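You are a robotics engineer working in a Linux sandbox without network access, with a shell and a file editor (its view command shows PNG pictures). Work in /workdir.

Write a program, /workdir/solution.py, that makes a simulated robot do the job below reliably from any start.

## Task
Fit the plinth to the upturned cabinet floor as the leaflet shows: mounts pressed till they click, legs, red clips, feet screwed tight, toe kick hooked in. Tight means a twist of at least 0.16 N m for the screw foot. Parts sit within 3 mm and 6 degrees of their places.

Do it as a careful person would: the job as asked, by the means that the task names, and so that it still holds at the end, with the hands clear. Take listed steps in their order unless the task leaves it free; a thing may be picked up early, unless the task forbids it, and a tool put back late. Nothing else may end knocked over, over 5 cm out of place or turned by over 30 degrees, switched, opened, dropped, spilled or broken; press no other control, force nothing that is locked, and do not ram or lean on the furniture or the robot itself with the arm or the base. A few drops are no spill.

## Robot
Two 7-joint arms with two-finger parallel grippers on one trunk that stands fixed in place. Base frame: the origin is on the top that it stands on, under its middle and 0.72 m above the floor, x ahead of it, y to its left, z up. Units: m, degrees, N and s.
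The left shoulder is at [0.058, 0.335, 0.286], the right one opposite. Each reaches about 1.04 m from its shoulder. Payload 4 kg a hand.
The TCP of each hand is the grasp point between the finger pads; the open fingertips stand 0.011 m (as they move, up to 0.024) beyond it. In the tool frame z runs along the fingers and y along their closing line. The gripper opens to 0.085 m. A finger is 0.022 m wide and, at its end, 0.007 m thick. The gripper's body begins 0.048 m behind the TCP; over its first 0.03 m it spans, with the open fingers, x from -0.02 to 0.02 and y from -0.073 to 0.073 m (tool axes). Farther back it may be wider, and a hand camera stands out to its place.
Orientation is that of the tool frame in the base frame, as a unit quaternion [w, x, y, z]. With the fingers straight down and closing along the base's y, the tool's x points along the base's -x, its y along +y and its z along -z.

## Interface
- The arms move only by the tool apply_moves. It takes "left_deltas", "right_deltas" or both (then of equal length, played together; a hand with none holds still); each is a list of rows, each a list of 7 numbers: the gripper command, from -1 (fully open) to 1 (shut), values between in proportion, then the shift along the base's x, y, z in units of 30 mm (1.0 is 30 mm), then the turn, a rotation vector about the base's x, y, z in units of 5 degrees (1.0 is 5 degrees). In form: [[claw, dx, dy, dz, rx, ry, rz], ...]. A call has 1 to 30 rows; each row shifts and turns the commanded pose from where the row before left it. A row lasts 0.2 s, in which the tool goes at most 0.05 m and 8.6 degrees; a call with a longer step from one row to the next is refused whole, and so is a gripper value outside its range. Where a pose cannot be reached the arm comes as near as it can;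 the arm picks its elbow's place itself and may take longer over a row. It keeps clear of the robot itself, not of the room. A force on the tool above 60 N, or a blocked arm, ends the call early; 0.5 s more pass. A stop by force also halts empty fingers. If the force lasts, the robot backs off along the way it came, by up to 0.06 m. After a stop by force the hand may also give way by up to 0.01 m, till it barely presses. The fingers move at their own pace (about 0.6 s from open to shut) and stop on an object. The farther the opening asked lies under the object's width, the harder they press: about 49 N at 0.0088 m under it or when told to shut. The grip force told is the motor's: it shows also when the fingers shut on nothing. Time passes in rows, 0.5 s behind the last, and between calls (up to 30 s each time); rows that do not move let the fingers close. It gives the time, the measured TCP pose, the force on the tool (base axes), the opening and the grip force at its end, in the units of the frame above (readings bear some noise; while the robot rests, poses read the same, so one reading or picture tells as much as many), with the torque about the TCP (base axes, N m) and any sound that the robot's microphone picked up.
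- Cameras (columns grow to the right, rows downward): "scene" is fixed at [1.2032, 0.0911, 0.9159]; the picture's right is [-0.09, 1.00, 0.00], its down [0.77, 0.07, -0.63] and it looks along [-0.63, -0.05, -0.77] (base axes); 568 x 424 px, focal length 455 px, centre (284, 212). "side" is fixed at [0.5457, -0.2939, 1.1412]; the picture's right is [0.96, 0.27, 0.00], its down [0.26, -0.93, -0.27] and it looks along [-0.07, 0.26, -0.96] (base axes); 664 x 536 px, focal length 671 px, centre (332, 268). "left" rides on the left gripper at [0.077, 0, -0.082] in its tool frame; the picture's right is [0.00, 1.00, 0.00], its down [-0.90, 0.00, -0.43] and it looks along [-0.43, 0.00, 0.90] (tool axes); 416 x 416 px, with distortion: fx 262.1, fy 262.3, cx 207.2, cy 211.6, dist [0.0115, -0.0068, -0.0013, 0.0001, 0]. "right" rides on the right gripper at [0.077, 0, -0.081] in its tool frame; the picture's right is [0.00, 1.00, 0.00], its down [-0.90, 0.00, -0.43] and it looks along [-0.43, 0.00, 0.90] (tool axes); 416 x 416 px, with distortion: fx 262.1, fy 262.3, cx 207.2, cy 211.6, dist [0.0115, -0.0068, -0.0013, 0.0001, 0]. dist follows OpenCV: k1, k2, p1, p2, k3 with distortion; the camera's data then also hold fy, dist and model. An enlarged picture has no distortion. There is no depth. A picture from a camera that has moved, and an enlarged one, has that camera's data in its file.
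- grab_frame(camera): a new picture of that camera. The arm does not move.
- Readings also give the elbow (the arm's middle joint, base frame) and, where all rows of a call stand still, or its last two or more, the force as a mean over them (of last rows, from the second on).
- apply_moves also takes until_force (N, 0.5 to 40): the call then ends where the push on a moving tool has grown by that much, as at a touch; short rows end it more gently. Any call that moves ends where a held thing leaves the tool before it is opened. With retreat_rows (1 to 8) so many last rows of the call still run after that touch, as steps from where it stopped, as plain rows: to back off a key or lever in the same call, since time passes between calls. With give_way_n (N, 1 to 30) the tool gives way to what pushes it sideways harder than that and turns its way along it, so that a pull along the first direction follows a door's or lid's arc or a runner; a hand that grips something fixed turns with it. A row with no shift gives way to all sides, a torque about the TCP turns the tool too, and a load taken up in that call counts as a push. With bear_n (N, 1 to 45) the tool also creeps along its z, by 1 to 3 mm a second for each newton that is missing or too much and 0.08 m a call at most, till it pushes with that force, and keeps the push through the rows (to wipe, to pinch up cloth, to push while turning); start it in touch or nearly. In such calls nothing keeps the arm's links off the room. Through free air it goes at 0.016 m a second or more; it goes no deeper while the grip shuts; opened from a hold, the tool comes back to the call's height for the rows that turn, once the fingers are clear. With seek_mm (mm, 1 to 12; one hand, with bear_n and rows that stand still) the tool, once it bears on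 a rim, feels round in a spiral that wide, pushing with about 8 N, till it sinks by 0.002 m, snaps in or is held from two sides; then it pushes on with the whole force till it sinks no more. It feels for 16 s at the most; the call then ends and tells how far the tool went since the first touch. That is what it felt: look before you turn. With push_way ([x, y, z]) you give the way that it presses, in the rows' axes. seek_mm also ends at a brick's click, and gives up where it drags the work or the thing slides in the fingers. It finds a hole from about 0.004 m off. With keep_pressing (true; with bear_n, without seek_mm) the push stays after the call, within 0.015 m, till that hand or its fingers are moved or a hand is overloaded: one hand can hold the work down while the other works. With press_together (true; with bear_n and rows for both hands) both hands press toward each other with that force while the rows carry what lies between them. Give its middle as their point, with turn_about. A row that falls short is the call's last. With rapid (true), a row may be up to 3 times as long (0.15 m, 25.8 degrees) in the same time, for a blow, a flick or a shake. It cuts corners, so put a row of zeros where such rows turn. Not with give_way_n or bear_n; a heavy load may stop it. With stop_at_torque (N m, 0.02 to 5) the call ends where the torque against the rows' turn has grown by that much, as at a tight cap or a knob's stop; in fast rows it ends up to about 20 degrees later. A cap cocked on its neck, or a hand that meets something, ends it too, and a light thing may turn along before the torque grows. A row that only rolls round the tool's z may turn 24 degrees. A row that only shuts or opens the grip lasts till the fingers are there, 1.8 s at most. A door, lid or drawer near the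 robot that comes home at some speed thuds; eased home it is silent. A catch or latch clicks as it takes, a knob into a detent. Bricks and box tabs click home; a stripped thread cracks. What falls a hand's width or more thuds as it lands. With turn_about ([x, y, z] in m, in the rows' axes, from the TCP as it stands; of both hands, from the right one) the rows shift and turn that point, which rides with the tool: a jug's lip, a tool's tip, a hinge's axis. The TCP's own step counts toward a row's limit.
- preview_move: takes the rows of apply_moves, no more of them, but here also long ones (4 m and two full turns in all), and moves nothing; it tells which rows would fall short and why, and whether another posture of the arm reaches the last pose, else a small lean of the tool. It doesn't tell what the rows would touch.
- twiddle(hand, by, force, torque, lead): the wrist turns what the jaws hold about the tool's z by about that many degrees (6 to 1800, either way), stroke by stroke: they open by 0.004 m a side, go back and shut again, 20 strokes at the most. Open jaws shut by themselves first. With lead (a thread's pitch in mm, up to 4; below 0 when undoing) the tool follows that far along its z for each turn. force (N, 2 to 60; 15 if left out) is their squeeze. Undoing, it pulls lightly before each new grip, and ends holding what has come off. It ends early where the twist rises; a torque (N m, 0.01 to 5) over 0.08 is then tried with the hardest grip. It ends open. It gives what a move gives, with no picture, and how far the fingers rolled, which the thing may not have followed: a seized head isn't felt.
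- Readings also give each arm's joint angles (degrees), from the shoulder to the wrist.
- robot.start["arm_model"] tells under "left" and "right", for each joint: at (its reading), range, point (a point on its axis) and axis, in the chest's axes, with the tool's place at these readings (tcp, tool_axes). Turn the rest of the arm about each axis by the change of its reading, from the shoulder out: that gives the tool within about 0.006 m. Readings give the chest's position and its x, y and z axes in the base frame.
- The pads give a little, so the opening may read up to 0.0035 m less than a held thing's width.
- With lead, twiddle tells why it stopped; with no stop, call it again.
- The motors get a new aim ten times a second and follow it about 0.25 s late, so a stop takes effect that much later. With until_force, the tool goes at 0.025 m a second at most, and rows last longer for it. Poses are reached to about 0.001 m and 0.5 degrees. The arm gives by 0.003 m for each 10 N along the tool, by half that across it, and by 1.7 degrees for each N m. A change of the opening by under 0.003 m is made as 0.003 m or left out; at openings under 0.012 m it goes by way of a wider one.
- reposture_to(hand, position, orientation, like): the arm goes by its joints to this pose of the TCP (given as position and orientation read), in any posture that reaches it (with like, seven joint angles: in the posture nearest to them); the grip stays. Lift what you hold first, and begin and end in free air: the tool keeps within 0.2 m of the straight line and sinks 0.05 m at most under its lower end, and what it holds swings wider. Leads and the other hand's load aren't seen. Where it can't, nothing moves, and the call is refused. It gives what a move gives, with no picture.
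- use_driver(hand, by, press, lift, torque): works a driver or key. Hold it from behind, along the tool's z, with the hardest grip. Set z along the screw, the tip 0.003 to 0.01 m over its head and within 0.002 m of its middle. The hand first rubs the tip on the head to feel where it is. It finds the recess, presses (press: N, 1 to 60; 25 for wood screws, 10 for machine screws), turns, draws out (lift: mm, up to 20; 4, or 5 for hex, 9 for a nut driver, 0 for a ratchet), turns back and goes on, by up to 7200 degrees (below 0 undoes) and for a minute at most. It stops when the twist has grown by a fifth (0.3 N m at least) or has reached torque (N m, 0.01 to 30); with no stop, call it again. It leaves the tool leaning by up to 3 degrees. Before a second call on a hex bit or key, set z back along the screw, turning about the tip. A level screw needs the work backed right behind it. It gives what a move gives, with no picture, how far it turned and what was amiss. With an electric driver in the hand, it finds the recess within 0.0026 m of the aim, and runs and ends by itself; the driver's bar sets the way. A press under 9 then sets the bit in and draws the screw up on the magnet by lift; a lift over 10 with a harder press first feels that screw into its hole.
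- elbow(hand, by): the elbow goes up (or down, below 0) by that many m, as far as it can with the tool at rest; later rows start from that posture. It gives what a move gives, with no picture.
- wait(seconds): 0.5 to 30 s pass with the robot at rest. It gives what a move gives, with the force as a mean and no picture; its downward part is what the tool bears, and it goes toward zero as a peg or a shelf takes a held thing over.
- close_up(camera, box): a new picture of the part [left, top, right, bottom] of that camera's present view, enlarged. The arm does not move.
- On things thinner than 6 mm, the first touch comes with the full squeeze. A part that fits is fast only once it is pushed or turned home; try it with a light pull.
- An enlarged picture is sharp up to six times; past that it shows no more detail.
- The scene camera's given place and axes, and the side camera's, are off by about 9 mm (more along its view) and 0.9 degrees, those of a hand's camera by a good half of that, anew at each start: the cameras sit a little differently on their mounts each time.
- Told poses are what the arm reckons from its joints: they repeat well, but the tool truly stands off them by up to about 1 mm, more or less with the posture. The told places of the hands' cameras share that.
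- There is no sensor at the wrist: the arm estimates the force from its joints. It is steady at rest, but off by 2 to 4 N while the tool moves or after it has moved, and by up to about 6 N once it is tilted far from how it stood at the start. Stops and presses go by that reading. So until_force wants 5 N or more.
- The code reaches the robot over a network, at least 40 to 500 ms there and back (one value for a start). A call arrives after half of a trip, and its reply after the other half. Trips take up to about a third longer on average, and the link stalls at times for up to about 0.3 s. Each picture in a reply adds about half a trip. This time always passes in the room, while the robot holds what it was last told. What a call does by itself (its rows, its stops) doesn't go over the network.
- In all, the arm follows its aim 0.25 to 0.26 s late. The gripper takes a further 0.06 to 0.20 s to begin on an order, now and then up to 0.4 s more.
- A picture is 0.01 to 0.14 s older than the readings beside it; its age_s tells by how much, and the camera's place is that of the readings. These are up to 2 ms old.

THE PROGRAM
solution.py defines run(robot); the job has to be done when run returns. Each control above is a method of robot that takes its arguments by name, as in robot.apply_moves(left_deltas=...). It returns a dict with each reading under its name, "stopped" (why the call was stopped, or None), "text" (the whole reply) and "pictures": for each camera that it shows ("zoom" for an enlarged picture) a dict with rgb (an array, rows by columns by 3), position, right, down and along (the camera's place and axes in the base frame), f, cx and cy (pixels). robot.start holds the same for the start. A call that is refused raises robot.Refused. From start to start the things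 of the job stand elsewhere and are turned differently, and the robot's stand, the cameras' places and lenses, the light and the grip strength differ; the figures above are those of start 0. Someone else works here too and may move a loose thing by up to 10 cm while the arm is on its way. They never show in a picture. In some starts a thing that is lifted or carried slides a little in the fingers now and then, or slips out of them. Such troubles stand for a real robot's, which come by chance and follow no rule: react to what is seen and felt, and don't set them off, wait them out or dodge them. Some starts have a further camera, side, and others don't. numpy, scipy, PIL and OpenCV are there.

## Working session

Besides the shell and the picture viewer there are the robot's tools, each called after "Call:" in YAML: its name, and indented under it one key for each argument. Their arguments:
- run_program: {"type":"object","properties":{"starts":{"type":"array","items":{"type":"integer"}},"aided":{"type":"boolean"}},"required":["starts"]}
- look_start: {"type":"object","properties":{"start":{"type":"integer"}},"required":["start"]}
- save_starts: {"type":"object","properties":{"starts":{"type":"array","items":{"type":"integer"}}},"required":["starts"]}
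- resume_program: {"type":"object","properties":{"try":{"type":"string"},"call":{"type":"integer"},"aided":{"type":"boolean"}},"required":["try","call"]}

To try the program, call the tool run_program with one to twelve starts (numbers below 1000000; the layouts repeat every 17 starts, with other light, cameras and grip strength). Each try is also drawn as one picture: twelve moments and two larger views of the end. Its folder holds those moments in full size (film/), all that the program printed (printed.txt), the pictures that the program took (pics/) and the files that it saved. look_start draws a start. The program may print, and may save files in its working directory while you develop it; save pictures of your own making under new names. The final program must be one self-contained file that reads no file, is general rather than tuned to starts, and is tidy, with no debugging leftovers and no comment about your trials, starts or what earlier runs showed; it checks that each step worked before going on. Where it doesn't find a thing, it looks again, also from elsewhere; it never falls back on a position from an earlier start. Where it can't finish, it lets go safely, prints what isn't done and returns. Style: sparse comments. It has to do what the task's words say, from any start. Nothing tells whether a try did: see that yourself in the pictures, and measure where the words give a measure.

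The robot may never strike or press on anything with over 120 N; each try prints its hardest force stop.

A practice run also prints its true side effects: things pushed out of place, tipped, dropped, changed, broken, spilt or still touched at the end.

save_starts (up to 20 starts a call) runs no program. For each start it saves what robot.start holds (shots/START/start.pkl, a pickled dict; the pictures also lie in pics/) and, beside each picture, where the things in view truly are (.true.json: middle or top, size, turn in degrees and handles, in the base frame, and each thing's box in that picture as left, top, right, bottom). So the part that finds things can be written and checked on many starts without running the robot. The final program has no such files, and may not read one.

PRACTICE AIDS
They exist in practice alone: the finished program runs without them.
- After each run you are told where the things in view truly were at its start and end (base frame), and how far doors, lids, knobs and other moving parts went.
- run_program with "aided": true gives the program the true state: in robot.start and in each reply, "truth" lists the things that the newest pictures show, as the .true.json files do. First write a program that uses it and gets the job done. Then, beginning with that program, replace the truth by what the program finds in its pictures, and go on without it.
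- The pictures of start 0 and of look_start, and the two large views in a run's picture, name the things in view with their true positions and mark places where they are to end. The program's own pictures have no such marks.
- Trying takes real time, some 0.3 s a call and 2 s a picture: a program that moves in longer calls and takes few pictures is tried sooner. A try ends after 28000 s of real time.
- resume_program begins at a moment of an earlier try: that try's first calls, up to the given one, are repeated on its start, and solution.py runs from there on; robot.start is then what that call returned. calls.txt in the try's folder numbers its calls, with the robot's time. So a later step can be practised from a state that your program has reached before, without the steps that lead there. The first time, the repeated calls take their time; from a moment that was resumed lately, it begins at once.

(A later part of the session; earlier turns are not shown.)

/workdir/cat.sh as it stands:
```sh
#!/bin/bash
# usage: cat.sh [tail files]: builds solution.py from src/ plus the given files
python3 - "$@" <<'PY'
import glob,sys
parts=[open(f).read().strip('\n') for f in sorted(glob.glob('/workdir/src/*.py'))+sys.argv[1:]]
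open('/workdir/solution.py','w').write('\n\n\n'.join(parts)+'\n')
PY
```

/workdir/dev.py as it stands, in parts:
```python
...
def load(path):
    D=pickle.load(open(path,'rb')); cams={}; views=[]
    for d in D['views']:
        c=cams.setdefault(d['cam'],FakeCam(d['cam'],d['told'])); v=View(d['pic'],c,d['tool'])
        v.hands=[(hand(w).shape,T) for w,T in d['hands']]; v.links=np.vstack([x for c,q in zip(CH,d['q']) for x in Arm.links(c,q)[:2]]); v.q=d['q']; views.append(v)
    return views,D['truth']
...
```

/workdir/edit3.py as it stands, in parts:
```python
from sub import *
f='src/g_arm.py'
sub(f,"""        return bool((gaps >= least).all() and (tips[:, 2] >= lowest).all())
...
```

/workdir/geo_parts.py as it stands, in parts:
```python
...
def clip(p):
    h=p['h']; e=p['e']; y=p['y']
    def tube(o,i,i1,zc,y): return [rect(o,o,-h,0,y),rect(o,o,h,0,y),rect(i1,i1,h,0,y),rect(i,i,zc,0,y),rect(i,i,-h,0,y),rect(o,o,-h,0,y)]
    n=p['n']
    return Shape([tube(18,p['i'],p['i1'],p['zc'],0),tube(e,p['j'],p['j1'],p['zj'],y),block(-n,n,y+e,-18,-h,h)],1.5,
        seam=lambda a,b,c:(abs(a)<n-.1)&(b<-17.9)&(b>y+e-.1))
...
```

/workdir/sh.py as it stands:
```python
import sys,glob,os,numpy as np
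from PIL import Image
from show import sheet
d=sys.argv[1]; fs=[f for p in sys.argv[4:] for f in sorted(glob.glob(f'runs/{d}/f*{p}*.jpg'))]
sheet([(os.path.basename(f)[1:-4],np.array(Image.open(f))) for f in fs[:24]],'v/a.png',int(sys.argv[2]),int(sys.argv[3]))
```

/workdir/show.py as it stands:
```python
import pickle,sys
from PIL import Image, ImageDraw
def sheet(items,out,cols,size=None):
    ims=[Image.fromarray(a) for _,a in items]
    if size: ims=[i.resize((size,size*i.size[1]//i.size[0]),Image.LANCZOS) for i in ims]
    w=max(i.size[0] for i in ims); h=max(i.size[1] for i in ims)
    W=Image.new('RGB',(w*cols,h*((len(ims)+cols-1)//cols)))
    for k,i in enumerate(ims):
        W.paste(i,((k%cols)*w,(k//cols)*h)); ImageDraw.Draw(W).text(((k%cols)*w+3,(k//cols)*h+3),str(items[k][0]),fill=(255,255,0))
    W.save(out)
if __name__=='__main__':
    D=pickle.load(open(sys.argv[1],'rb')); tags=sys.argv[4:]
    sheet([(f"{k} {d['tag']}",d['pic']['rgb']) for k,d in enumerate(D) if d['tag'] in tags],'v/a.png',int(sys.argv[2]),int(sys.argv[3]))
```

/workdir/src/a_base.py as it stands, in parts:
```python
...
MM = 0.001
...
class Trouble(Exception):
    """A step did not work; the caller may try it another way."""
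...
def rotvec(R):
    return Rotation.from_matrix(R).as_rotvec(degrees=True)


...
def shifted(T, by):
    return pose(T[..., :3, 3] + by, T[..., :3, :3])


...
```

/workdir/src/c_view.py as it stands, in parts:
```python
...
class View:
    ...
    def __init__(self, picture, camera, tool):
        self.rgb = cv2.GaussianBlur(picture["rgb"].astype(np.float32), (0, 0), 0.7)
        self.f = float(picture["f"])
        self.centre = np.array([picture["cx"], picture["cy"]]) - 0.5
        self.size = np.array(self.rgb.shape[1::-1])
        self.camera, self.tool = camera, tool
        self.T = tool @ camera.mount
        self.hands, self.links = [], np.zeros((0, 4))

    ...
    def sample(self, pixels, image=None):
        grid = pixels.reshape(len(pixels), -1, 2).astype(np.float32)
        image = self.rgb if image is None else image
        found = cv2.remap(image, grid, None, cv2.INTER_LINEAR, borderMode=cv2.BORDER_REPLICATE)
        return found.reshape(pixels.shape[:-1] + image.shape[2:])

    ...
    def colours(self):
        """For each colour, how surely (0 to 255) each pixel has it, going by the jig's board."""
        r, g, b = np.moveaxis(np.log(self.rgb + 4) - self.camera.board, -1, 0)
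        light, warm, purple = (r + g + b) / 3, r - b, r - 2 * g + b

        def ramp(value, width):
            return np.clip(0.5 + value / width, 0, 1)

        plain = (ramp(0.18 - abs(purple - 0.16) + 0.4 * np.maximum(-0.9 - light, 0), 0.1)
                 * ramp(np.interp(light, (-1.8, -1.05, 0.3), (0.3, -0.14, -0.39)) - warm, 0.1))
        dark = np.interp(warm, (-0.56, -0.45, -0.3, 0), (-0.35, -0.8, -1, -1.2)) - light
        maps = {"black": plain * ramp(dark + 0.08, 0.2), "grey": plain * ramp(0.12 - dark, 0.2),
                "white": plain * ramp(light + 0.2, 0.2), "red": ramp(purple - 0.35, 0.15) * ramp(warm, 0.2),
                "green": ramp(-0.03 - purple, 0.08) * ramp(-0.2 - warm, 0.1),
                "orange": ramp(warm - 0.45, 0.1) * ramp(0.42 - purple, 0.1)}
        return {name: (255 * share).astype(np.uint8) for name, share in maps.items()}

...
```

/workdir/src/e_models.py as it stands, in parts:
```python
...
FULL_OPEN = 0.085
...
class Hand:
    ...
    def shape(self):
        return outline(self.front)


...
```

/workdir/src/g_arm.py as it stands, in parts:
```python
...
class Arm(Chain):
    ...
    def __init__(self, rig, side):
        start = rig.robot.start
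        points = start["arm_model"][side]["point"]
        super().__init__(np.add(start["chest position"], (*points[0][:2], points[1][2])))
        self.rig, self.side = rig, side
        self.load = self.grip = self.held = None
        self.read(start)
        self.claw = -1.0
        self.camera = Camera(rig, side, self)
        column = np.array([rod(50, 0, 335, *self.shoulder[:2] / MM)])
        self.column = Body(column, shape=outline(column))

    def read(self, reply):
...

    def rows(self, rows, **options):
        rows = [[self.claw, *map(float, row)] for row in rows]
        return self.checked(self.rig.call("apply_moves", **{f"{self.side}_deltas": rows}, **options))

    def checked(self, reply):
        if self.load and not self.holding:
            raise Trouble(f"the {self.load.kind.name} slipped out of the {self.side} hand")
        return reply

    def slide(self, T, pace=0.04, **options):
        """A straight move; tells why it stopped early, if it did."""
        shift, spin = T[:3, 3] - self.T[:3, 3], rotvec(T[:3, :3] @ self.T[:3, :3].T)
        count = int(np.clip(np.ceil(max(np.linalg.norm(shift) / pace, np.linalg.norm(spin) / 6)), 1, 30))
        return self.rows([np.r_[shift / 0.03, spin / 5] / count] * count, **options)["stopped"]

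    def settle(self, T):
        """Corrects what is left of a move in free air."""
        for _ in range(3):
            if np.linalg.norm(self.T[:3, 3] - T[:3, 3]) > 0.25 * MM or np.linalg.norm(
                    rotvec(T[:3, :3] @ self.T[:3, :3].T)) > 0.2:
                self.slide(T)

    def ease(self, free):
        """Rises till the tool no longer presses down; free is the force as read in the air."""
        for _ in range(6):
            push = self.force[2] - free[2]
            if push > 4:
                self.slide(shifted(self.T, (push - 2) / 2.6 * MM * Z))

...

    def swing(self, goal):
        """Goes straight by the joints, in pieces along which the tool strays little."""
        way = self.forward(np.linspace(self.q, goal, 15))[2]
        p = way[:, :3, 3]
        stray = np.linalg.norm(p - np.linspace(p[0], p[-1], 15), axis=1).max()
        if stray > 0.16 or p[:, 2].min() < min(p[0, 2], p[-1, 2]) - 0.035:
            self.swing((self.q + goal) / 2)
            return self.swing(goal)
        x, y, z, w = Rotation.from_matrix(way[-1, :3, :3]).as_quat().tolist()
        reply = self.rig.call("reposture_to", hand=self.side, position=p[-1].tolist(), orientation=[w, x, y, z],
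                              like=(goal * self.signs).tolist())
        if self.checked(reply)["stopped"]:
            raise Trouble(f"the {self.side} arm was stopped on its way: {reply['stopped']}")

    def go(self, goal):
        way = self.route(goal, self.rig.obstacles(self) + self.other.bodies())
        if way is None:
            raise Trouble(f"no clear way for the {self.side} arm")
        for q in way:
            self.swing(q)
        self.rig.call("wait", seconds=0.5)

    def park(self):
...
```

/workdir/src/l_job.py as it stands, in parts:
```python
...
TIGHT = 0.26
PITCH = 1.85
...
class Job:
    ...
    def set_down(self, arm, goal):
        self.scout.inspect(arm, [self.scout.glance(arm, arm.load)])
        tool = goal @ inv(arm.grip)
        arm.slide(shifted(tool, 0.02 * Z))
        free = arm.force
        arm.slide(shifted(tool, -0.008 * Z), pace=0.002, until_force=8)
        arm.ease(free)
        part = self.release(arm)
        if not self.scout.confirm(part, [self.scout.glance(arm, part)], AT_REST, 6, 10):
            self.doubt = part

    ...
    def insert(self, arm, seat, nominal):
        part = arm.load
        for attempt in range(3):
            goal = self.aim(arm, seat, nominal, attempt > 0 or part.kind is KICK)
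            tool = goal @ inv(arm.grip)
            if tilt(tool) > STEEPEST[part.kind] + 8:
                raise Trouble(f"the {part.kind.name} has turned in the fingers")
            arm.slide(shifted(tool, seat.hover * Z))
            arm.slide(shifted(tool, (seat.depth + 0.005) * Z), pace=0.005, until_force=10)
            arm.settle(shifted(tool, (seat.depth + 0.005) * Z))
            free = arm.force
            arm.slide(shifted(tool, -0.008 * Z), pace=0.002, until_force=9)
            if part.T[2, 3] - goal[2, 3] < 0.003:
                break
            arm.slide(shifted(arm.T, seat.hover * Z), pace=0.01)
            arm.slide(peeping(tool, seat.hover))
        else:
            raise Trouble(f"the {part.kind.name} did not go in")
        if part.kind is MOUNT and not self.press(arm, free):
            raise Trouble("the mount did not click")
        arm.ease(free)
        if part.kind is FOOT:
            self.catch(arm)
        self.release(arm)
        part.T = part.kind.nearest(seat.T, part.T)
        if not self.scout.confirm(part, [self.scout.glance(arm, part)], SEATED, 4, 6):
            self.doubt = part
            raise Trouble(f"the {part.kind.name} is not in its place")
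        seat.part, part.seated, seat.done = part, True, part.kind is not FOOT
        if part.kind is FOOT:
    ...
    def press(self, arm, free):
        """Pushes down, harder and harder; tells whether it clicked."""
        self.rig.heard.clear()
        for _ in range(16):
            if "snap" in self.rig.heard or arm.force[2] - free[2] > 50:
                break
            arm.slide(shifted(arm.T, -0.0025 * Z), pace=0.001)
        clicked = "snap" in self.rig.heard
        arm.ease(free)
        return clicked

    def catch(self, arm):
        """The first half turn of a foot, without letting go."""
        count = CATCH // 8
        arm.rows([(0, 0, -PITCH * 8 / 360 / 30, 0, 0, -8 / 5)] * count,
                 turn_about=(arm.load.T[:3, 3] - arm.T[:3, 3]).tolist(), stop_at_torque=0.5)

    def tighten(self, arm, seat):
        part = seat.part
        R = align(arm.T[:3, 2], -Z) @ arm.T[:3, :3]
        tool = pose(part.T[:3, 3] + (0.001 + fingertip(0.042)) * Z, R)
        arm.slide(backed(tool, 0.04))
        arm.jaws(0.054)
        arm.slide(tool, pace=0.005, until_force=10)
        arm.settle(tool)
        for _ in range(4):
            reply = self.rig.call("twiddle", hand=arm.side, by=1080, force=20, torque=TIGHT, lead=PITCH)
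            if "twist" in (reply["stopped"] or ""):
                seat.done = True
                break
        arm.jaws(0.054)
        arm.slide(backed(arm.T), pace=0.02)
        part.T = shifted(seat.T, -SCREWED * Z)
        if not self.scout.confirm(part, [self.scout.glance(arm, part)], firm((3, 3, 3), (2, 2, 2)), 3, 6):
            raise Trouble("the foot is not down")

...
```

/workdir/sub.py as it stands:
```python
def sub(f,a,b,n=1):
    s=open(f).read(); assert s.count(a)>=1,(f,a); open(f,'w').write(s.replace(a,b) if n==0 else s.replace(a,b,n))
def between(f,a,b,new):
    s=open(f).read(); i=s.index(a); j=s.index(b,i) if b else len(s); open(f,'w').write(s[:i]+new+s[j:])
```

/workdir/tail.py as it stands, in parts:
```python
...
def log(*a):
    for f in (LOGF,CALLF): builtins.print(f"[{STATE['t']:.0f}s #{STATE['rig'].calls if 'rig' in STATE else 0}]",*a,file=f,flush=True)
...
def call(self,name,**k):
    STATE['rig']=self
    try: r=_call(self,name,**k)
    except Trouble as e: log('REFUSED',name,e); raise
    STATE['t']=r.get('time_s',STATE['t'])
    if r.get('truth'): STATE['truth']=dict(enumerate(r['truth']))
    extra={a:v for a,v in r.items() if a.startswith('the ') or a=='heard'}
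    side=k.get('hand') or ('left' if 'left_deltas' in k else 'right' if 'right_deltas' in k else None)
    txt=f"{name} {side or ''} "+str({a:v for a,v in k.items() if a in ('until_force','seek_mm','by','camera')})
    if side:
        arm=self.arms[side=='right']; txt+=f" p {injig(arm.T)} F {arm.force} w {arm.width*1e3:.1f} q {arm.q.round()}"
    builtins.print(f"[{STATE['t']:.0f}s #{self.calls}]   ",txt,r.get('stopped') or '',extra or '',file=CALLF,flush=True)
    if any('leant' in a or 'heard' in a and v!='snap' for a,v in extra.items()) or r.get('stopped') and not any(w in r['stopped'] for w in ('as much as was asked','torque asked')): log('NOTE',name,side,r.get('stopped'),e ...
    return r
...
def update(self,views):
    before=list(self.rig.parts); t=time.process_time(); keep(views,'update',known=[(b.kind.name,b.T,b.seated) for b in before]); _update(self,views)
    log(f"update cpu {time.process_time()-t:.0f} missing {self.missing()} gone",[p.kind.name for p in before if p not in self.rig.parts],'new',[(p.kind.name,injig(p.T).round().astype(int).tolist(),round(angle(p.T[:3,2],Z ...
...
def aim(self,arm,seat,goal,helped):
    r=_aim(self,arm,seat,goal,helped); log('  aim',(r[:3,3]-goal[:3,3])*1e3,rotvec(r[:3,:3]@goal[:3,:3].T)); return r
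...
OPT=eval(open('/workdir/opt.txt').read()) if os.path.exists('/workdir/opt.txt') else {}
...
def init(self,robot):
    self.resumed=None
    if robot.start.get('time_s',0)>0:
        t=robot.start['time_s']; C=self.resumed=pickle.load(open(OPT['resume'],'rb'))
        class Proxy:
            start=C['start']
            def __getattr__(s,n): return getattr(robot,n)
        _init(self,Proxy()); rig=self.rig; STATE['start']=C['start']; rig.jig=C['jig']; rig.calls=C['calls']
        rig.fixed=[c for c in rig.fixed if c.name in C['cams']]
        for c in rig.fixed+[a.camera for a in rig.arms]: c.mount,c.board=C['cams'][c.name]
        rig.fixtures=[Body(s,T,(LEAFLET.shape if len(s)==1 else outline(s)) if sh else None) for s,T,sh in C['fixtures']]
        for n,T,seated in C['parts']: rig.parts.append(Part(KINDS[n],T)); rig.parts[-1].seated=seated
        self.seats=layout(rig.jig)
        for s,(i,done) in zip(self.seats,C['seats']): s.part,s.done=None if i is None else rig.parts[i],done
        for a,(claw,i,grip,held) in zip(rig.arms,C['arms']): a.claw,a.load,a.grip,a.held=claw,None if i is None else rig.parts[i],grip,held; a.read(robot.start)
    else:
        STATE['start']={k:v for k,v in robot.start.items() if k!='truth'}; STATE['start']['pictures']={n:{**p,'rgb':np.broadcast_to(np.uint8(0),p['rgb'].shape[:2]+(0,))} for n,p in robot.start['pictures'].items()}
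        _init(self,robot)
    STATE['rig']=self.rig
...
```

View /workdir/v/a.png

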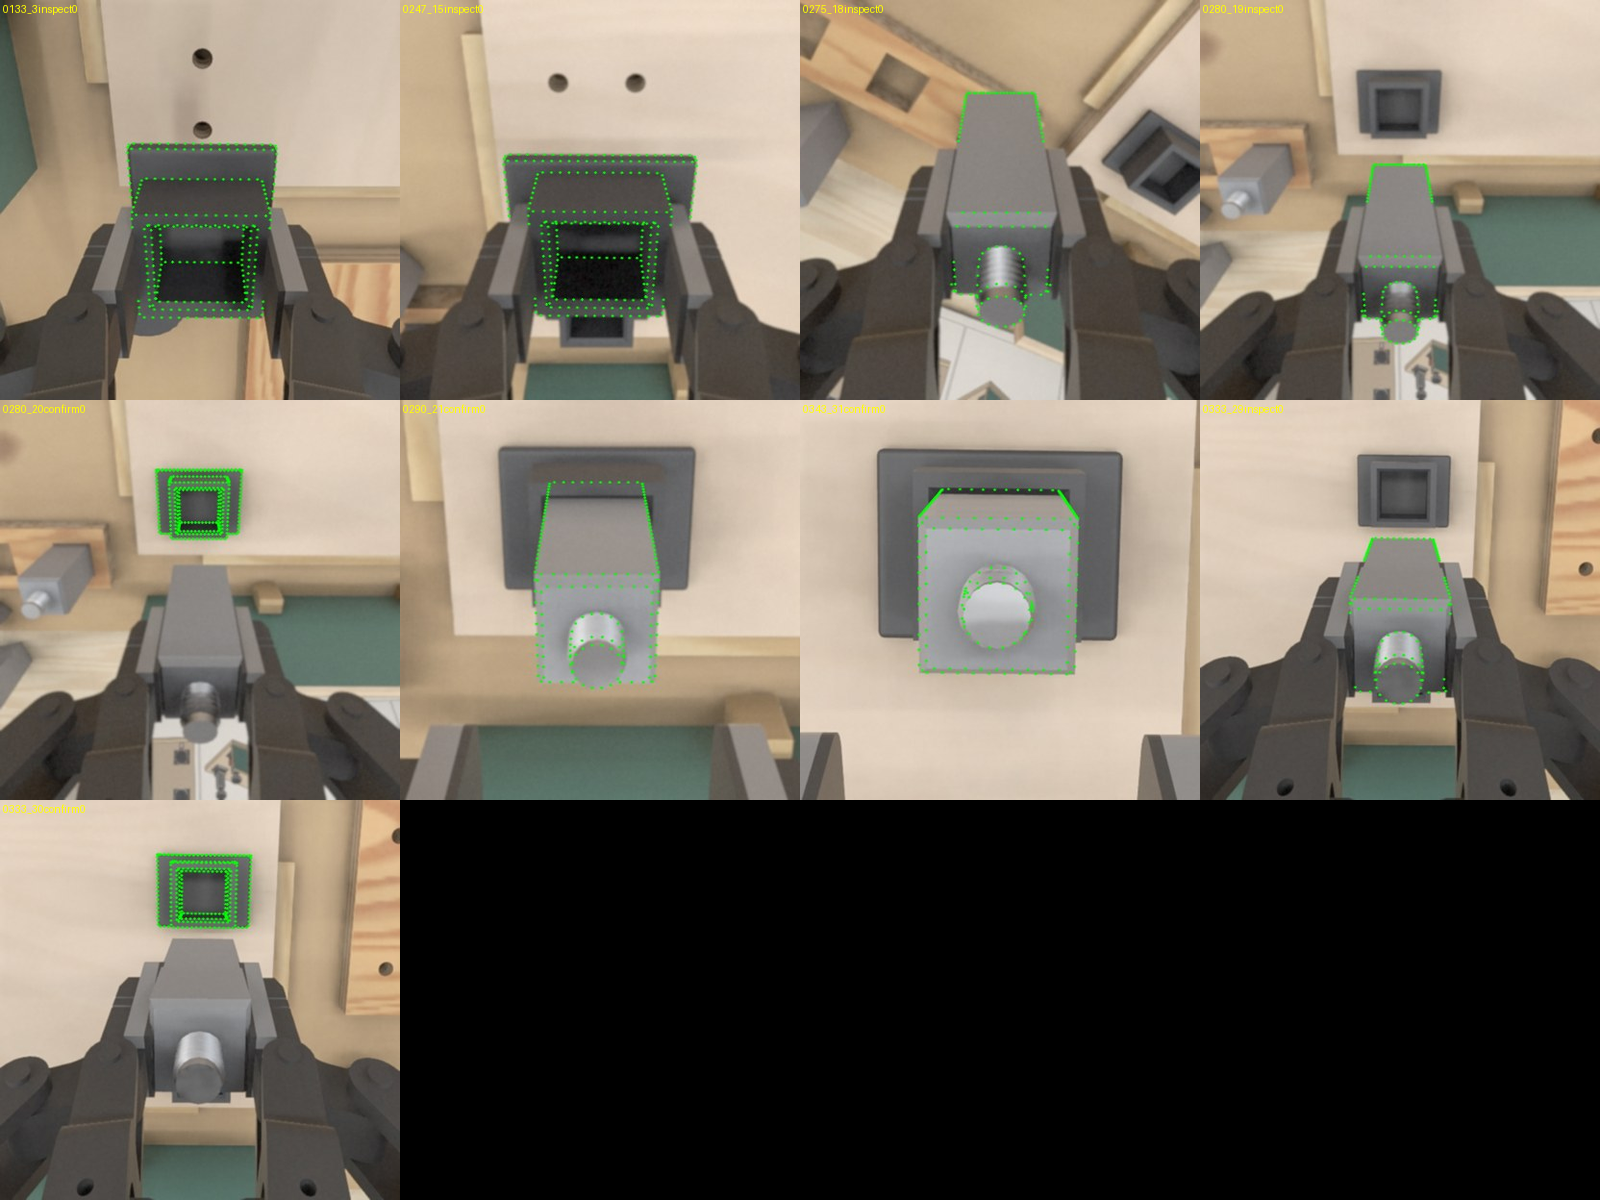

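```bash
cd /workdir
cat > e1.py <<'EOF'
rig=job.rig; arm=rig.arms[1]; p0=arm.T.copy(); cmd=np.zeros(3)
def step(d,wait=True,**k):
    global cmd
    d=np.array(d,float); cmd=cmd+d; n=max(1,int(np.ceil(np.linalg.norm(d)/k.pop('pace',40))))
    arm.rows([np.r_[d/30/n,0,0,0]]*n,**k); a=(arm.T[:3,3]-p0[:3,3])*1e3-cmd
    rig.call('wait',seconds=1); b=(arm.T[:3,3]-p0[:3,3])*1e3-cmd
    log(d,k,'err',a,'later',b,'rot',rotvec(arm.T[:3,:3]@p0[:3,:3].T))
globals().update(arm=arm,p0=p0,rig=rig,cmd=cmd)
for d in [(.4,0,0)]*5+[(-.4,0,0)]*5+[(0,.4,0)]*4+[(0,-.4,0)]*4: step(d)
step((25,0,0)); step((0,25,0)); step((-25,0,0)); step((0,-25,0)); step((0,0,40)); step((0,0,-40),pace=5,until_force=10); step((0,0,40)); step((0,0,-40),pace=5);  step((0,0,-10),pace=2,until_force=10); step((0,0,-10),pace=2,until_force=10)
EOF
echo "{'resume':'/workdir/runs/014_start8/c0370.pkl','exp':'/workdir/e1.py'}" > opt.txt; tail -3 runs/014_start8/calls.txt | cut -c1-100
```

```text
370 485.2 s wait
371 489.2 s reposture_to
372 490.3 s wait
```

Call:
resume_program:
  try: "014_start8"
  call: 370
  aided: true

```text
start 8: the program ran to its end; ended at 563 s after 59 calls; force stops 0; side effects: none; picture: runs/015_start8/film.png
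truly, at the start (base frame, m): square plinth leg middle [0.45, 0.255, 0.056], turned 90.0 degrees; square plinth leg middle [0.333, 0.344, 0.042], turned -165.0 degrees; square plinth leg middle [0.395, 0.341, 0.056], turned -137.0 degrees; square plinth leg middle [0.494, 0.275, 0.056], turned -147.0 degrees; toe kick clip middle [0.689, 0.269, 0.022], turned -89.0 degrees; toe kick clip middle [0.649, 0.436, 0.022], turned 6.0 degrees; toe kick middle [0.396, 0.045, 0.063], turned 90.0 degrees; leg mount middle [0.351, -0.248, 0.023], turned -157.0 degrees; leg mount middle [0.64, -0.205, 0.034], turned 90.0 degrees; leg mount middle [0.495, -0.381, 0.032], turned -167.0 degrees; leg mount middle [0.634, -0.405, 0.024], turned -123.0 degrees; screw foot middle [0.395, -0.365, 0.028], turned -111.0 degrees; screw foot middle [0.464, -0.183, 0.028], turned 110.0 degrees; screw foot middle [0.576, 0.328, 0.028], turned -164.0 degrees; screw foot middle [0.654, 0.354, 0.028], turned 32.0 degrees; upturned cabinet floor middle [0.56, 0.045, 0.023], turned 90.0 degrees
truly, at the end (base frame, m): square plinth leg middle [0.606, 0.16, 0.079], turned 90.0 degrees; square plinth leg middle [0.495, -0.07, 0.079], turned 180.0 degrees; square plinth leg middle [0.606, -0.07, 0.079], turned -180.0 degrees; square plinth leg middle [0.496, 0.161, 0.079], turned -180.0 degrees; toe kick clip middle [0.689, 0.269, 0.022], turned -89.0 degrees; toe kick clip middle [0.649, 0.436, 0.022], turned 6.0 degrees; toe kick middle [0.396, 0.045, 0.063], turned 90.0 degrees; leg mount middle [0.606, 0.16, 0.038], turned -90.0 degrees; leg mount middle [0.605, -0.07, 0.038], turned 90.0 degrees; leg mount middle [0.495, -0.069, 0.038], turned -90.0 degrees; leg mount middle [0.496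, 0.161, 0.038], turned -90.0 degrees; screw foot middle [0.395, -0.365, 0.028], turned -111.0 degrees; screw foot middle [0.464, -0.183, 0.028], turned 110.0 degrees; screw foot middle [0.576, 0.328, 0.028], turned -164.0 degrees; screw foot middle [0.654, 0.354, 0.028], turned 32.0 degrees; orange t-shirt middle [0.233, -0.478, 0.044], its own corners (two of the hem, then the upper outer ends) [[0.327, -0.47, 0.003], [0.223, -0.496, 0.002], [0.314, -0.349, 0.012], [0.302, -0.537, 0.001]], the middle of its top edge [0.123, -0.446, 0.005], 12% lying open
```

```bash
cd /workdir && cut -d']' -f2- runs/015_start8/log.txt | cut -c1-150
```

```text
 [0.4 0.  0. ] {} err [-0.4 -0.1  0. ] later [-0.4 -0.1  0. ] rot [0. 0. 0.]
 [0.4 0.  0. ] {} err [-0.8 -0.1  0. ] later [-0.8 -0.1  0. ] rot [0. 0. 0.]
 [0.4 0.  0. ] {} err [ 0.4 -0.3  0.2] later [ 0.3 -0.3  0.1] rot [0. 0. 0.]
 [0.4 0.  0. ] {} err [-0.1 -0.3  0.1] later [-0.1 -0.3  0.1] rot [0. 0. 0.]
 [0.4 0.  0. ] {} err [-0.5 -0.3  0.1] later [-0.5 -0.2  0.1] rot [0. 0. 0.]
 [-0.4  0.   0. ] {} err [-0.1 -0.3  0.1] later [-0.1 -0.3  0.1] rot [0. 0. 0.]
 [-0.4  0.   0. ] {} err [ 0.3 -0.3  0.1] later [ 0.3 -0.3  0.1] rot [0. 0. 0.]
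 [-0.4  0.   0. ] {} err [ 0.7 -0.3  0.1] later [ 0.7 -0.3  0.1] rot [0. 0. 0.]
 [-0.4  0.   0. ] {} err [-0.5 -0.4  0. ] later [-0.5 -0.5  0. ] rot [0. 0. 0.]
 [-0.4  0.   0. ] {} err [-0.1 -0.4  0. ] later [-0.1 -0.5  0. ] rot [0. 0. 0.]
 [0.  0.4 0. ] {} err [-0.  -0.8  0. ] later [-0.1 -0.9  0. ] rot [0. 0. 0.]
 [0.  0.4 0. ] {} err [-0.  -0.6 -0.2] later [ 0.1 -0.7  0.1] rot [0. 0. 0.]
 [0.  0.4 0. ] {} err [ 0.1 -1.1  0.1] later [ 0.1 -1.1  0.1] rot [0. 0. 0.]
 [0.  0.4 0. ] {} err [-0.1  0.1  0.1] later [-0.1  0.   0.1] rot [0. 0. 0.]
 [ 0.  -0.4  0. ] {} err [-0.1  0.4  0.1] later [-0.1  0.4  0.1] rot [0. 0. 0.]
 [ 0.  -0.4  0. ] {} err [ 0.3 -0.6 -0.1] later [ 0.3 -0.5 -0.1] rot [0. 0. 0.]
 [ 0.  -0.4  0. ] {} err [ 0.3 -0.1 -0.1] later [ 0.3 -0.1 -0.1] rot [0. 0. 0.]
 [ 0.  -0.4  0. ] {} err [ 0.3  0.3 -0.1] later [ 0.3  0.3 -0.1] rot [0. 0. 0.]
 [25.  0.  0.] {} err [ 0.1 -0.6  0.2] later [-0.2 -0.8  0.1] rot [0. 0. 0.]
 [ 0. 25.  0.] {} err [-0.2 -0.1  0.4] later [-0.1 -0.5  0.4] rot [ 0.1 -0.   0. ]
 [-25.   0.   0.] {} err [-0.1 -0.4  0.2] later [-0.1 -0.5  0.2] rot [ 0.1 -0.   0. ]
 [  0. -25.   0.] {} err [-0.3 -0.3  0.2] later [-0.2 -0.1  0.1] rot [ 0.1 -0.   0. ]
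 [ 0.  0. 40.] {} err [-0.1 -0.4  0.8] later [-0.3 -0.4  0.4] rot [ 0.1 -0.   0. ]
 [  0.   0. -40.] {'until_force': 10} err [ 0.  -0.2 -0.1] later [ 0.2 -0.2  0.3] rot [ 0.1 -0.   0. ]
 [ 0.  0. 40.] {} err [ 0.  -0.7  0.9] later [-0.3 -0.4  0.6] rot [ 0.1 -0.   0. ]
 [  0.   0. -40.] {} err [-0.4 -0.5 -0.5] later [-0.2 -0.5  0.2] rot [ 0.1 -0.   0. ]
 [  0.   0. -10.] {'until_force': 10} err [-0.1 -0.1  0.3] later [ 0.  -0.1  0.6] rot [ 0.1 -0.   0. ]
 [  0.   0. -10.] {'until_force': 10} err [-0.6 -0.3 -0.3] later [-0.5 -0.2  0.1] rot [ 0.1 -0.   0. ]
 END real 498 cpu 1 done 8
```

```bash
cd /workdir && python3 - <<'EOF'
from sub import *
f='src/g_arm.py'
sub(f,"""        self.claw = -1.0
""","""        self.claw, self.aim = -1.0, self.T
""")
between(f,"    def rows(self, rows","    def checked(","""    def rows(self, rows, end, **options):
        \"\"\"Plays rows that take the commanded pose to the end; tells why they stopped early, if they did.\"\"\"
        rows = [[self.claw, *map(float, row)] for row in rows]
        reply = self.rig.call("apply_moves", **{f"{self.side}_deltas": rows}, **options)
        self.aim = self.T if reply["stopped"] else end
        return self.checked(reply)["stopped"]

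""")
between(f,"    def slide(self, T","    def swing(","""    def slide(self, T, pace=0.04, **options):
        \"\"\"A straight move, by so much a row.\"\"\"
        shift, spin = T[:3, 3] - self.aim[:3, 3], rotvec(T[:3, :3] @ self.aim[:3, :3].T)
        count = int(np.clip(np.ceil(max(np.linalg.norm(shift) / pace, np.linalg.norm(spin) / 6)), 1, 30))
        return self.rows([np.r_[shift / 0.03, spin / 5] / count] * count, T, **options)

    def settle(self):
        \"\"\"Comes to rest in free air, and takes note if the tool stands off its aim.\"\"\"
        self.checked(self.rig.call("wait", seconds=0.5))
        if np.linalg.norm(self.T[:3, 3] - self.aim[:3, 3]) > 0.7 * MM or np.linalg.norm(
                rotvec(self.T[:3, :3] @ self.aim[:3, :3].T)) > 0.3:
            self.aim = self.T

    def jaws(self, width):
        self.claw = float(np.clip(1 - 2 * width / FULL_OPEN, -1, 1))
        self.rows([np.zeros(6)], self.aim)

""")
sub(f,"""        if self.checked(reply)["stopped"]:
            raise Trouble(f"the {self.side} arm was""","""        self.aim = self.T if reply["stopped"] else way[-1]
        if self.checked(reply)["stopped"]:
            raise Trouble(f"the {self.side} arm was""")
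sub(f,"""            self.swing(q)
        self.rig.call("wait", seconds=0.5)
""","""            self.swing(q)
        self.settle()
""")
f='src/l_job.py'
sub(f,"""        free = arm.force
        arm.slide(shifted(tool, -0.008 * Z), pace=0.002, until_force=8)
        arm.ease(free)
""","""        arm.slide(shifted(tool, -0.008 * Z), pace=0.002, until_force=8)
""")
sub(f,"""            arm.slide(shifted(tool, (seat.depth + 0.005) * Z), pace=0.005, until_force=10)
            arm.settle(shifted(tool, (seat.depth + 0.005) * Z))
""","""            arm.slide(shifted(tool, (seat.depth + 0.008) * Z), pace=0.005, until_force=10)
            arm.settle()
""")
sub(f,"""            raise Trouble("the mount did not click")
        arm.ease(free)
""","""            raise Trouble("the mount did not click")
""")
sub(f,"""            arm.slide(shifted(arm.T, -0.0025 * Z), pace=0.001)
        clicked = "snap" in self.rig.heard
        arm.ease(free)
        return clicked
""","""            arm.slide(shifted(arm.aim, -0.004 * Z), pace=0.002)
        arm.slide(arm.T, pace=0.004)
        return "snap" in self.rig.heard
""")
sub(f,"""        arm.rows([(0, 0, -PITCH * 8 / 360 / 30, 0, 0, -8 / 5)] * count,
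                 turn_about=(arm.load.T[:3, 3] - arm.T[:3, 3]).tolist(), stop_at_torque=0.5)
""","""        arm.rows([(0, 0, -(PITCH * 8 / 360 + 0.1) / 30, 0, 0, -8 / 5)] * count, arm.aim,
                 turn_about=(arm.load.T[:3, 3] - arm.T[:3, 3]).tolist(), stop_at_torque=0.5)
        arm.aim = arm.T
""")
sub(f,"""        arm.settle(tool)
        for _ in range(4):
            reply = self.rig.call("twiddle", hand=arm.side, by=1080, force=20, torque=TIGHT, lead=PITCH)
""","""        for _ in range(4):
            reply = self.rig.call("twiddle", hand=arm.side, by=1080, force=20, torque=TIGHT, lead=PITCH)
            arm.aim = arm.T
""")
sub('src/c_view.py','self.rgb = cv2.GaussianBlur(picture["rgb"].astype(np.float32), (0, 0), 0.7)','self.rgb = cv2.GaussianBlur(picture["rgb"], (0, 0), 0.7)')
sub('src/c_view.py','return found.reshape(pixels.shape[:-1] + image.shape[2:])','return found.reshape(pixels.shape[:-1] + image.shape[2:]).astype(np.float32)')
sub('src/c_view.py','np.log(self.rgb + 4) - self.camera.board','np.log(self.rgb + np.float32(4)) - self.camera.board')
sub('src/c_view.py',"np.interp(light, (-1.8, -1.05, 0.3), (0.3, -0.14, -0.39))","curve(light, (-1.8, -1.05, 0.3), (0.3, -0.14, -0.39))")
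sub('src/c_view.py',"np.interp(warm, (-0.56","curve(warm, (-0.56")
sub('src/c_view.py',"""        plain = (ramp(0.18""","""        def curve(value, xs, ys):
            return np.interp(value, xs, ys).astype(np.float32)

        plain = (ramp(0.18""")
sub('tail.py',"a.read(robot.start)","a.read(robot.start); a.aim=a.T")
sub('tail.py',"    if any('leant' in a","    if name=='twiddle': log('twiddle',r['text'][-420:].replace('\\n',' | ')) if OPT.get('tw') else 0\n    if any('leant' in a")
EOF
echo "{'resume':'/workdir/runs/014_start8/c0370.pkl'}" > opt.txt; ./cat.sh tail.py
```

```text
(no output)
```

Call:
resume_program:
  try: "014_start8"
  call: 370
  aided: true

```text
start 8: the program ran to its end; ended at 1569 s after 216 calls; force stops 0; side effects: none; picture: runs/016_start8/film.png
truly, at the start (base frame, m): square plinth leg middle [0.45, 0.255, 0.056], turned 90.0 degrees; square plinth leg middle [0.333, 0.344, 0.042], turned -165.0 degrees; square plinth leg middle [0.395, 0.341, 0.056], turned -137.0 degrees; square plinth leg middle [0.494, 0.275, 0.056], turned -147.0 degrees; toe kick clip middle [0.689, 0.269, 0.022], turned -89.0 degrees; toe kick clip middle [0.649, 0.436, 0.022], turned 6.0 degrees; toe kick middle [0.396, 0.045, 0.063], turned 90.0 degrees; leg mount middle [0.351, -0.248, 0.023], turned -157.0 degrees; leg mount middle [0.64, -0.205, 0.034], turned 90.0 degrees; leg mount middle [0.495, -0.381, 0.032], turned -167.0 degrees; leg mount middle [0.634, -0.405, 0.024], turned -123.0 degrees; screw foot middle [0.395, -0.365, 0.028], turned -111.0 degrees; screw foot middle [0.464, -0.183, 0.028], turned 110.0 degrees; screw foot middle [0.576, 0.328, 0.028], turned -164.0 degrees; screw foot middle [0.654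, 0.354, 0.028], turned 32.0 degrees; upturned cabinet floor middle [0.56, 0.045, 0.023], turned 90.0 degrees
truly, at the end (base frame, m): square plinth leg middle [0.606, 0.16, 0.079], turned 90.0 degrees; square plinth leg middle [0.495, -0.07, 0.079], turned -180.0 degrees; square plinth leg middle [0.605, -0.07, 0.079], turned 179.0 degrees; square plinth leg middle [0.496, 0.161, 0.079], turned -180.0 degrees; toe kick clip middle [0.616, -0.07, 0.064], turned 89.0 degrees; toe kick clip middle [0.617, 0.16, 0.064], turned 90.0 degrees; toe kick middle [0.646, 0.045, 0.081], turned 90.0 degrees; leg mount middle [0.606, 0.16, 0.038], turned -90.0 degrees; leg mount middle [0.605, -0.07, 0.038], turned 90.0 degrees; leg mount middle [0.495, -0.069, 0.038], turned -90.0 degrees; leg mount middle [0.496, 0.161, 0.038], turned -89.0 degrees; screw foot middle [0.605, -0.07, 0.121], turned -46.0 degrees; screw foot middle [0.495, -0.07, 0.121], turned -164.0 degrees; screw foot middle [0.496, 0.161, 0.121], turned -89.0 degrees; screw foot middle [0.606, 0.16, 0.121], turned 122.0 degrees; painted trim middle [0.37, 0.86, 0.189], turned -90.0 degrees
813 Trying again: the foot is not down.
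```

```bash
cd /workdir; cut -c1-165 runs/016_start8/log.txt | grep -v '== deliver' | head -90
```

```text
[486s #371] == take real 1 cpu 1
[500s #377]   confirm clip ok col 0.98 out 0.80 w 1.0 moved [-0.5 -0.8  0.2] [-0.2 -0.1 -0. ] err [ 0.5 -0.2  0.5] tilt 0.2/0 yaw -0.2
[500s #377] seize left clip at [401.6 -87.6  22.5] tilt 0 grasp tilt 0 width 36
[510s #382]   inspect clip ok col 0.90 out 0.96 w 0.8 moved [-0.1  0.3  0.2] [0.5 0.1 0.1] err [ 0.6 -0.8  0.5] tilt 0.4/0 yaw -0.3
[519s #385] insert left clip at [115. -45.  64.] tilt 0
[519s #386]   inspect clip ok col 0.88 out 0.93 w 0.3 moved [-0.  -0.1  0. ] [-0.1  0.3  0.1] err [-0.  -0.3  0.8] tilt 0.3/0 yaw 0.2
[519s #386]   confirm leg ok col 0.99 out 0.94 w 0.1 moved [0.1 0.2 0. ] [-0.1 -0.2 -0. ] err [ 0.3  0.3 -0.4] tilt 0.4/0 yaw -0.3
[519s #386]   aim [0.6 0.6 0. ] [ 0.   0.  -0.3]
[534s #394]   confirm clip ok col 0.94 out 0.91 w 0.1 moved [1.  0.7 0.1] [ 0.   0.  -0.3] err [ 0.  -0.7  0.1] tilt 0.0/0 yaw -0.4
[535s #395] == take real 51 cpu 2
[547s #400]   confirm clip ok col 0.93 out 0.83 w 1.0 moved [-0.2  0.3  0.2] [-0.2  0.   0. ] err [ 0.  -0.2  0.4] tilt 0.5/0 yaw 0.0
[547s #400] seize left clip at [ 224.4 -138.9   22.5] tilt 15 grasp tilt 15 width 57
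[558s #405]   inspect clip ok col 0.88 out 0.93 w 0.8 moved [ 0.2 -0.3 -0.9] [ 0.3  0.1 -0. ] err [ 0.9 -0.4  1. ] tilt 1.2/1 yaw -0.3
[571s #409] insert left clip at [-115.  -45.   64.] tilt 15
[571s #410]   inspect clip ok col 0.93 out 0.97 w 0.8 moved [ 0.1  0.1 -0.2] [ 0.2 -0.3 -0.1] err [-0.1 -0.3  0.2] tilt 0.4/1 yaw -0.3
[571s #410]   confirm leg NONE col 0.00 out 0.81 w 0.0 moved [-0.7 -0.2  0.1] [-0.1 -0.1  0.1] err [-0.4 -0.2 -0.4] tilt 0.2/0 yaw 0.2
[571s #410]   aim [0.9 0.4 0. ] [0.  0.  0.1]
[586s #418]   confirm clip ok col 0.87 out 0.82 w 0.3 moved [0.9 0.4 0. ] [ 0.7 -0.4 -0.1] err [-0.3  0.   0.1] tilt 0.8/0 yaw -0.1
[587s #419] == take real 118 cpu 6
[598s #424]   confirm foot ok col 0.76 out 0.79 w 1.0 moved [-0.5 -0.  -1.1] [-1.  -0.2  0. ] err [ 0.2 -0.1 -0.9] tilt 0.5/0 yaw 0.0
[598s #424] seize left foot at [309.3 -93.5  27.1] tilt 0 grasp tilt 0 width 43
[608s #429]   inspect foot ok col 0.96 out 0.81 w 0.8 moved [-0.   0.   0.9] [ 0.6  0.1 -0. ] err [-0.9  0.8 -1.3] tilt 0.4/0 yaw 0.0
[617s #432] insert left foot at [115. -45. 132.] tilt 1
[617s #433]   inspect foot ok col 0.93 out 0.78 w 0.3 moved [0.5 0.1 0.5] [-0. -0.  0.] err [-0.2 -0.3 -0.5] tilt 0.1/0 yaw 0.0
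[617s #433]   confirm leg ok col 0.91 out 0.82 w 0.1 moved [-0.   0.   0.1] [ 0.1 -0.1 -0. ] err [ 0.3 -0.7 -0.3] tilt 0.5/0 yaw -0.3
[617s #433]   aim [0.4 0.7 0. ] [ 0.   0.  -0.3]
[633s #442]   confirm foot ok col 0.96 out 0.85 w 0.6 moved [-0.2  0.5 -0.4] [-0.2  0.3  0. ] err [-0.6  0.2  0.6] tilt 0.3/0 yaw 0.0
[633s #442] tighten left
[813s #451]   confirm foot NONE col 0.27 out 0.88 w 0.5 moved [0.  0.5 0.5] [-0.1  0.1  0. ] err [-0.5  0.2  0.5] tilt 0.1/0 yaw 0.0
[813s #451] PRINT Trying again: the foot is not down.
[815s #452] == take real 451 cpu 13
[830s #458]   confirm foot ok col 0.92 out 0.86 w 1.0 moved [ 0.1 -0.1 -0.9] [-0.5 -1.2 -0. ] err [ 0.3 -0.2 -0.9] tilt 1.2/0 yaw 0.0
[830s #458] seize right foot at [-228.    95.9   27.1] tilt 1 grasp tilt 0 width 43
[840s #463]   inspect foot ok col 0.92 out 0.92 w 0.8 moved [-0.5  0.2 -0.6] [0.2 0.8 0. ] err [-0.4  0.2  0. ] tilt 0.4/0 yaw 0.0
[848s #466] insert right foot at [-115.   65.  132.] tilt 1
[848s #467]   inspect foot ok col 0.96 out 0.89 w 0.8 moved [-0.1 -0.2 -0.3] [-0.8  0.5 -0. ] err [-0.3 -1.1 -1.5] tilt 0.9/0 yaw 0.0
[848s #467]   confirm leg ok col 0.91 out 0.81 w 0.2 moved [-0.3  0.  -0. ] [-0.   0.2 -0. ] err [ 0.3  0.1 -0.5] tilt 0.0/0 yaw -0.1
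[848s #467]   aim [0.  0.3 0. ] [ 0.  0. -0.]
[863s #476]   confirm foot ok col 0.97 out 0.86 w 0.7 moved [ 0.  -0.1 -0.5] [-0.3  0.2 -0. ] err [ 0.3 -1.3  0.5] tilt 0.3/0 yaw 0.0
[863s #476] tighten right
[1044s #485]   confirm foot ok col 0.98 out 0.86 w 0.6 moved [-0.2  0.1 -0. ] [-0.2 -0.1  0. ] err [ 0.1 -0.1 -0. ] tilt 0.2/0 yaw 0.0
[1046s #486] == take real 790 cpu 18
[1060s #492]   confirm foot ok col 0.95 out 0.84 w 1.0 moved [-0.2  0.  -0.9] [-0.7 -0.4 -0. ] err [ 0.4 -0.1 -0.9] tilt 0.5/0 yaw 0.0
[1060s #492] seize left foot at [283.2 -15.7  27.1] tilt 1 grasp tilt 0 width 43
[1070s #497]   inspect foot ok col 0.99 out 0.86 w 0.8 moved [-0.  -0.1  0.2] [0.7 0.4 0. ] err [-0.4  0.3 -0.9] tilt 0.3/0 yaw 0.0
[1079s #500] insert left foot at [115.  65. 132.] tilt 1
[1079s #501]   inspect foot ok col 1.00 out 0.81 w 0.1 moved [0.3 0.1 0.2] [ 0.1 -0.4 -0. ] err [-0.4 -0.7 -0.1] tilt 0.5/1 yaw 0.0
[1079s #501]   confirm leg ok col 0.97 out 0.81 w 0.2 moved [ 0.1 -0.2  0.1] [ 0.2 -0.3 -0.1] err [ 0.4 -0.4 -0.3] tilt 0.5/0 yaw -0.0
[1079s #501]   aim [0.5 0.6 0. ] [0. 0. 0.]
[1094s #510]   confirm foot ok col 0.76 out 0.84 w 0.7 moved [-0.   0.5 -0. ] [-0.1  0.2  0. ] err [-0.5 -0.7  1. ] tilt 0.2/0 yaw 0.0
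[1094s #510] tighten left
[1270s #516] NOTE twiddle left it has come off its thread and is still held {}
[1284s #520]   confirm foot ok col 0.45 out 0.85 w 0.6 moved [0.2 0.7 0.3] [-0.2  0.1 -0. ] err [-0.2 -0.5  0.3] tilt 0.2/0 yaw 0.0
[1286s #521] == take real 1129 cpu 23
[1297s #527]   confirm foot ok col 0.88 out 0.89 w 1.0 moved [0.4 0.3 0. ] [-0. -0. -0.] err [ 0.4 -0.  -0.5] tilt 0.3/0 yaw 0.0
[1297s #527] seize right foot at [-409.9  164.6   27.5] tilt 0 grasp tilt 0 width 43
[1307s #532]   inspect foot ok col 0.95 out 0.93 w 0.8 moved [-0.1  0.   0.1] [-0.1  0.2 -0. ] err [-0.1 -0.2 -0.3] tilt 0.2/0 yaw 0.0
[1313s #535] insert right foot at [-115.  -45.  132.] tilt 0
[1313s #536]   inspect foot ok col 0.93 out 0.89 w 0.8 moved [-0.2 -0.4 -0.5] [-0.6  0.3 -0. ] err [-0.5 -0.4 -1.2] tilt 0.6/0 yaw 0.0
[1313s #536]   confirm leg ok col 0.77 out 0.82 w 0.1 moved [-1.2 -0.3 -0. ] [ 0.2 -0.1 -0.5] err [ 0.1 -0.2 -0.5] tilt 0.3/0 yaw 0.5
[1313s #536]   aim [-0.3 -0.   0. ] [ 0.   0.  -0.4]
[1329s #545]   confirm foot ok col 0.68 out 0.86 w 0.6 moved [-0.7 -0.9 -0.4] [-0.3  0.1  0. ] err [-0.4 -1.2  0.6] tilt 0.3/0 yaw 0.0
[1329s #545] tighten right
[1509s #554]   confirm foot ok col 0.85 out 0.82 w 0.6 moved [-0.3 -0.3  0.1] [-0.1 -0.1  0. ] err [ 0.  -0.6  0.1] tilt 0.1/0 yaw 0.0
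[1510s #555] == take real 1456 cpu 24
[1520s #559]   confirm toe kick ok col 0.99 out 0.85 w 0.7 moved [ 0.2 -0.5 -0.1] [ 0.3  0.1 -0. ] err [ 0.6 -0.7 -0.3] tilt 0.2/0 yaw -0.1
[1520s #559] seize right toe kick at [ -0.6 155.1  62.7] tilt 15 grasp tilt 15 width 8
[1530s #564]   inspect toe kick ok col 0.99 out 0.98 w 0.3 moved [-0. -0.  0.] [ 0.6 -0.1 -0.1] err [-0.4 -1.1 -1.2] tilt 0.9/0 yaw 0.0
[1537s #568] insert right toe kick at [  0.  -94.2  81. ] tilt 14
[1550s #576]   inspect toe kick NONE col 0.27 out 0.96 w 1.2 moved [-0.   0.4  1.5] [-0.8 -0.1  0.1] err [-0.1  0.   0.4] tilt 1.0/1 yaw -0.1
[1550s #576]   confirm clip ok col 0.60 out 0.80 w 0.1 moved [-1.4 -0.2 -0.3] [-0.2 -0.  -3. ] err [ 0.3  0.2 -0.2] tilt 0.7/0 yaw -1.1
[1550s #576]   confirm clip NONE col -0.03 out 0.83 w 0.3 moved [-0.6  0.  -0.7] [ 0.3  1.1 -0.2] err [ 0.4  0.3 -0.9] tilt 1.2/0 yaw 1.4
[1550s #576]   aim [ 0.2 -0.6  0. ] [ 0.   0.  -0.4]
[1564s #584]   confirm toe kick ok col 1.00 out 0.83 w 0.7 moved [ 0.4 -0.3 -0.1] [ 0.   0.2 -0.4] err [ 0.3 -0.6 -0.1] tilt 0.2/0 yaw -0.5
[1564s #584] END real 1525 cpu 30 done 15
```

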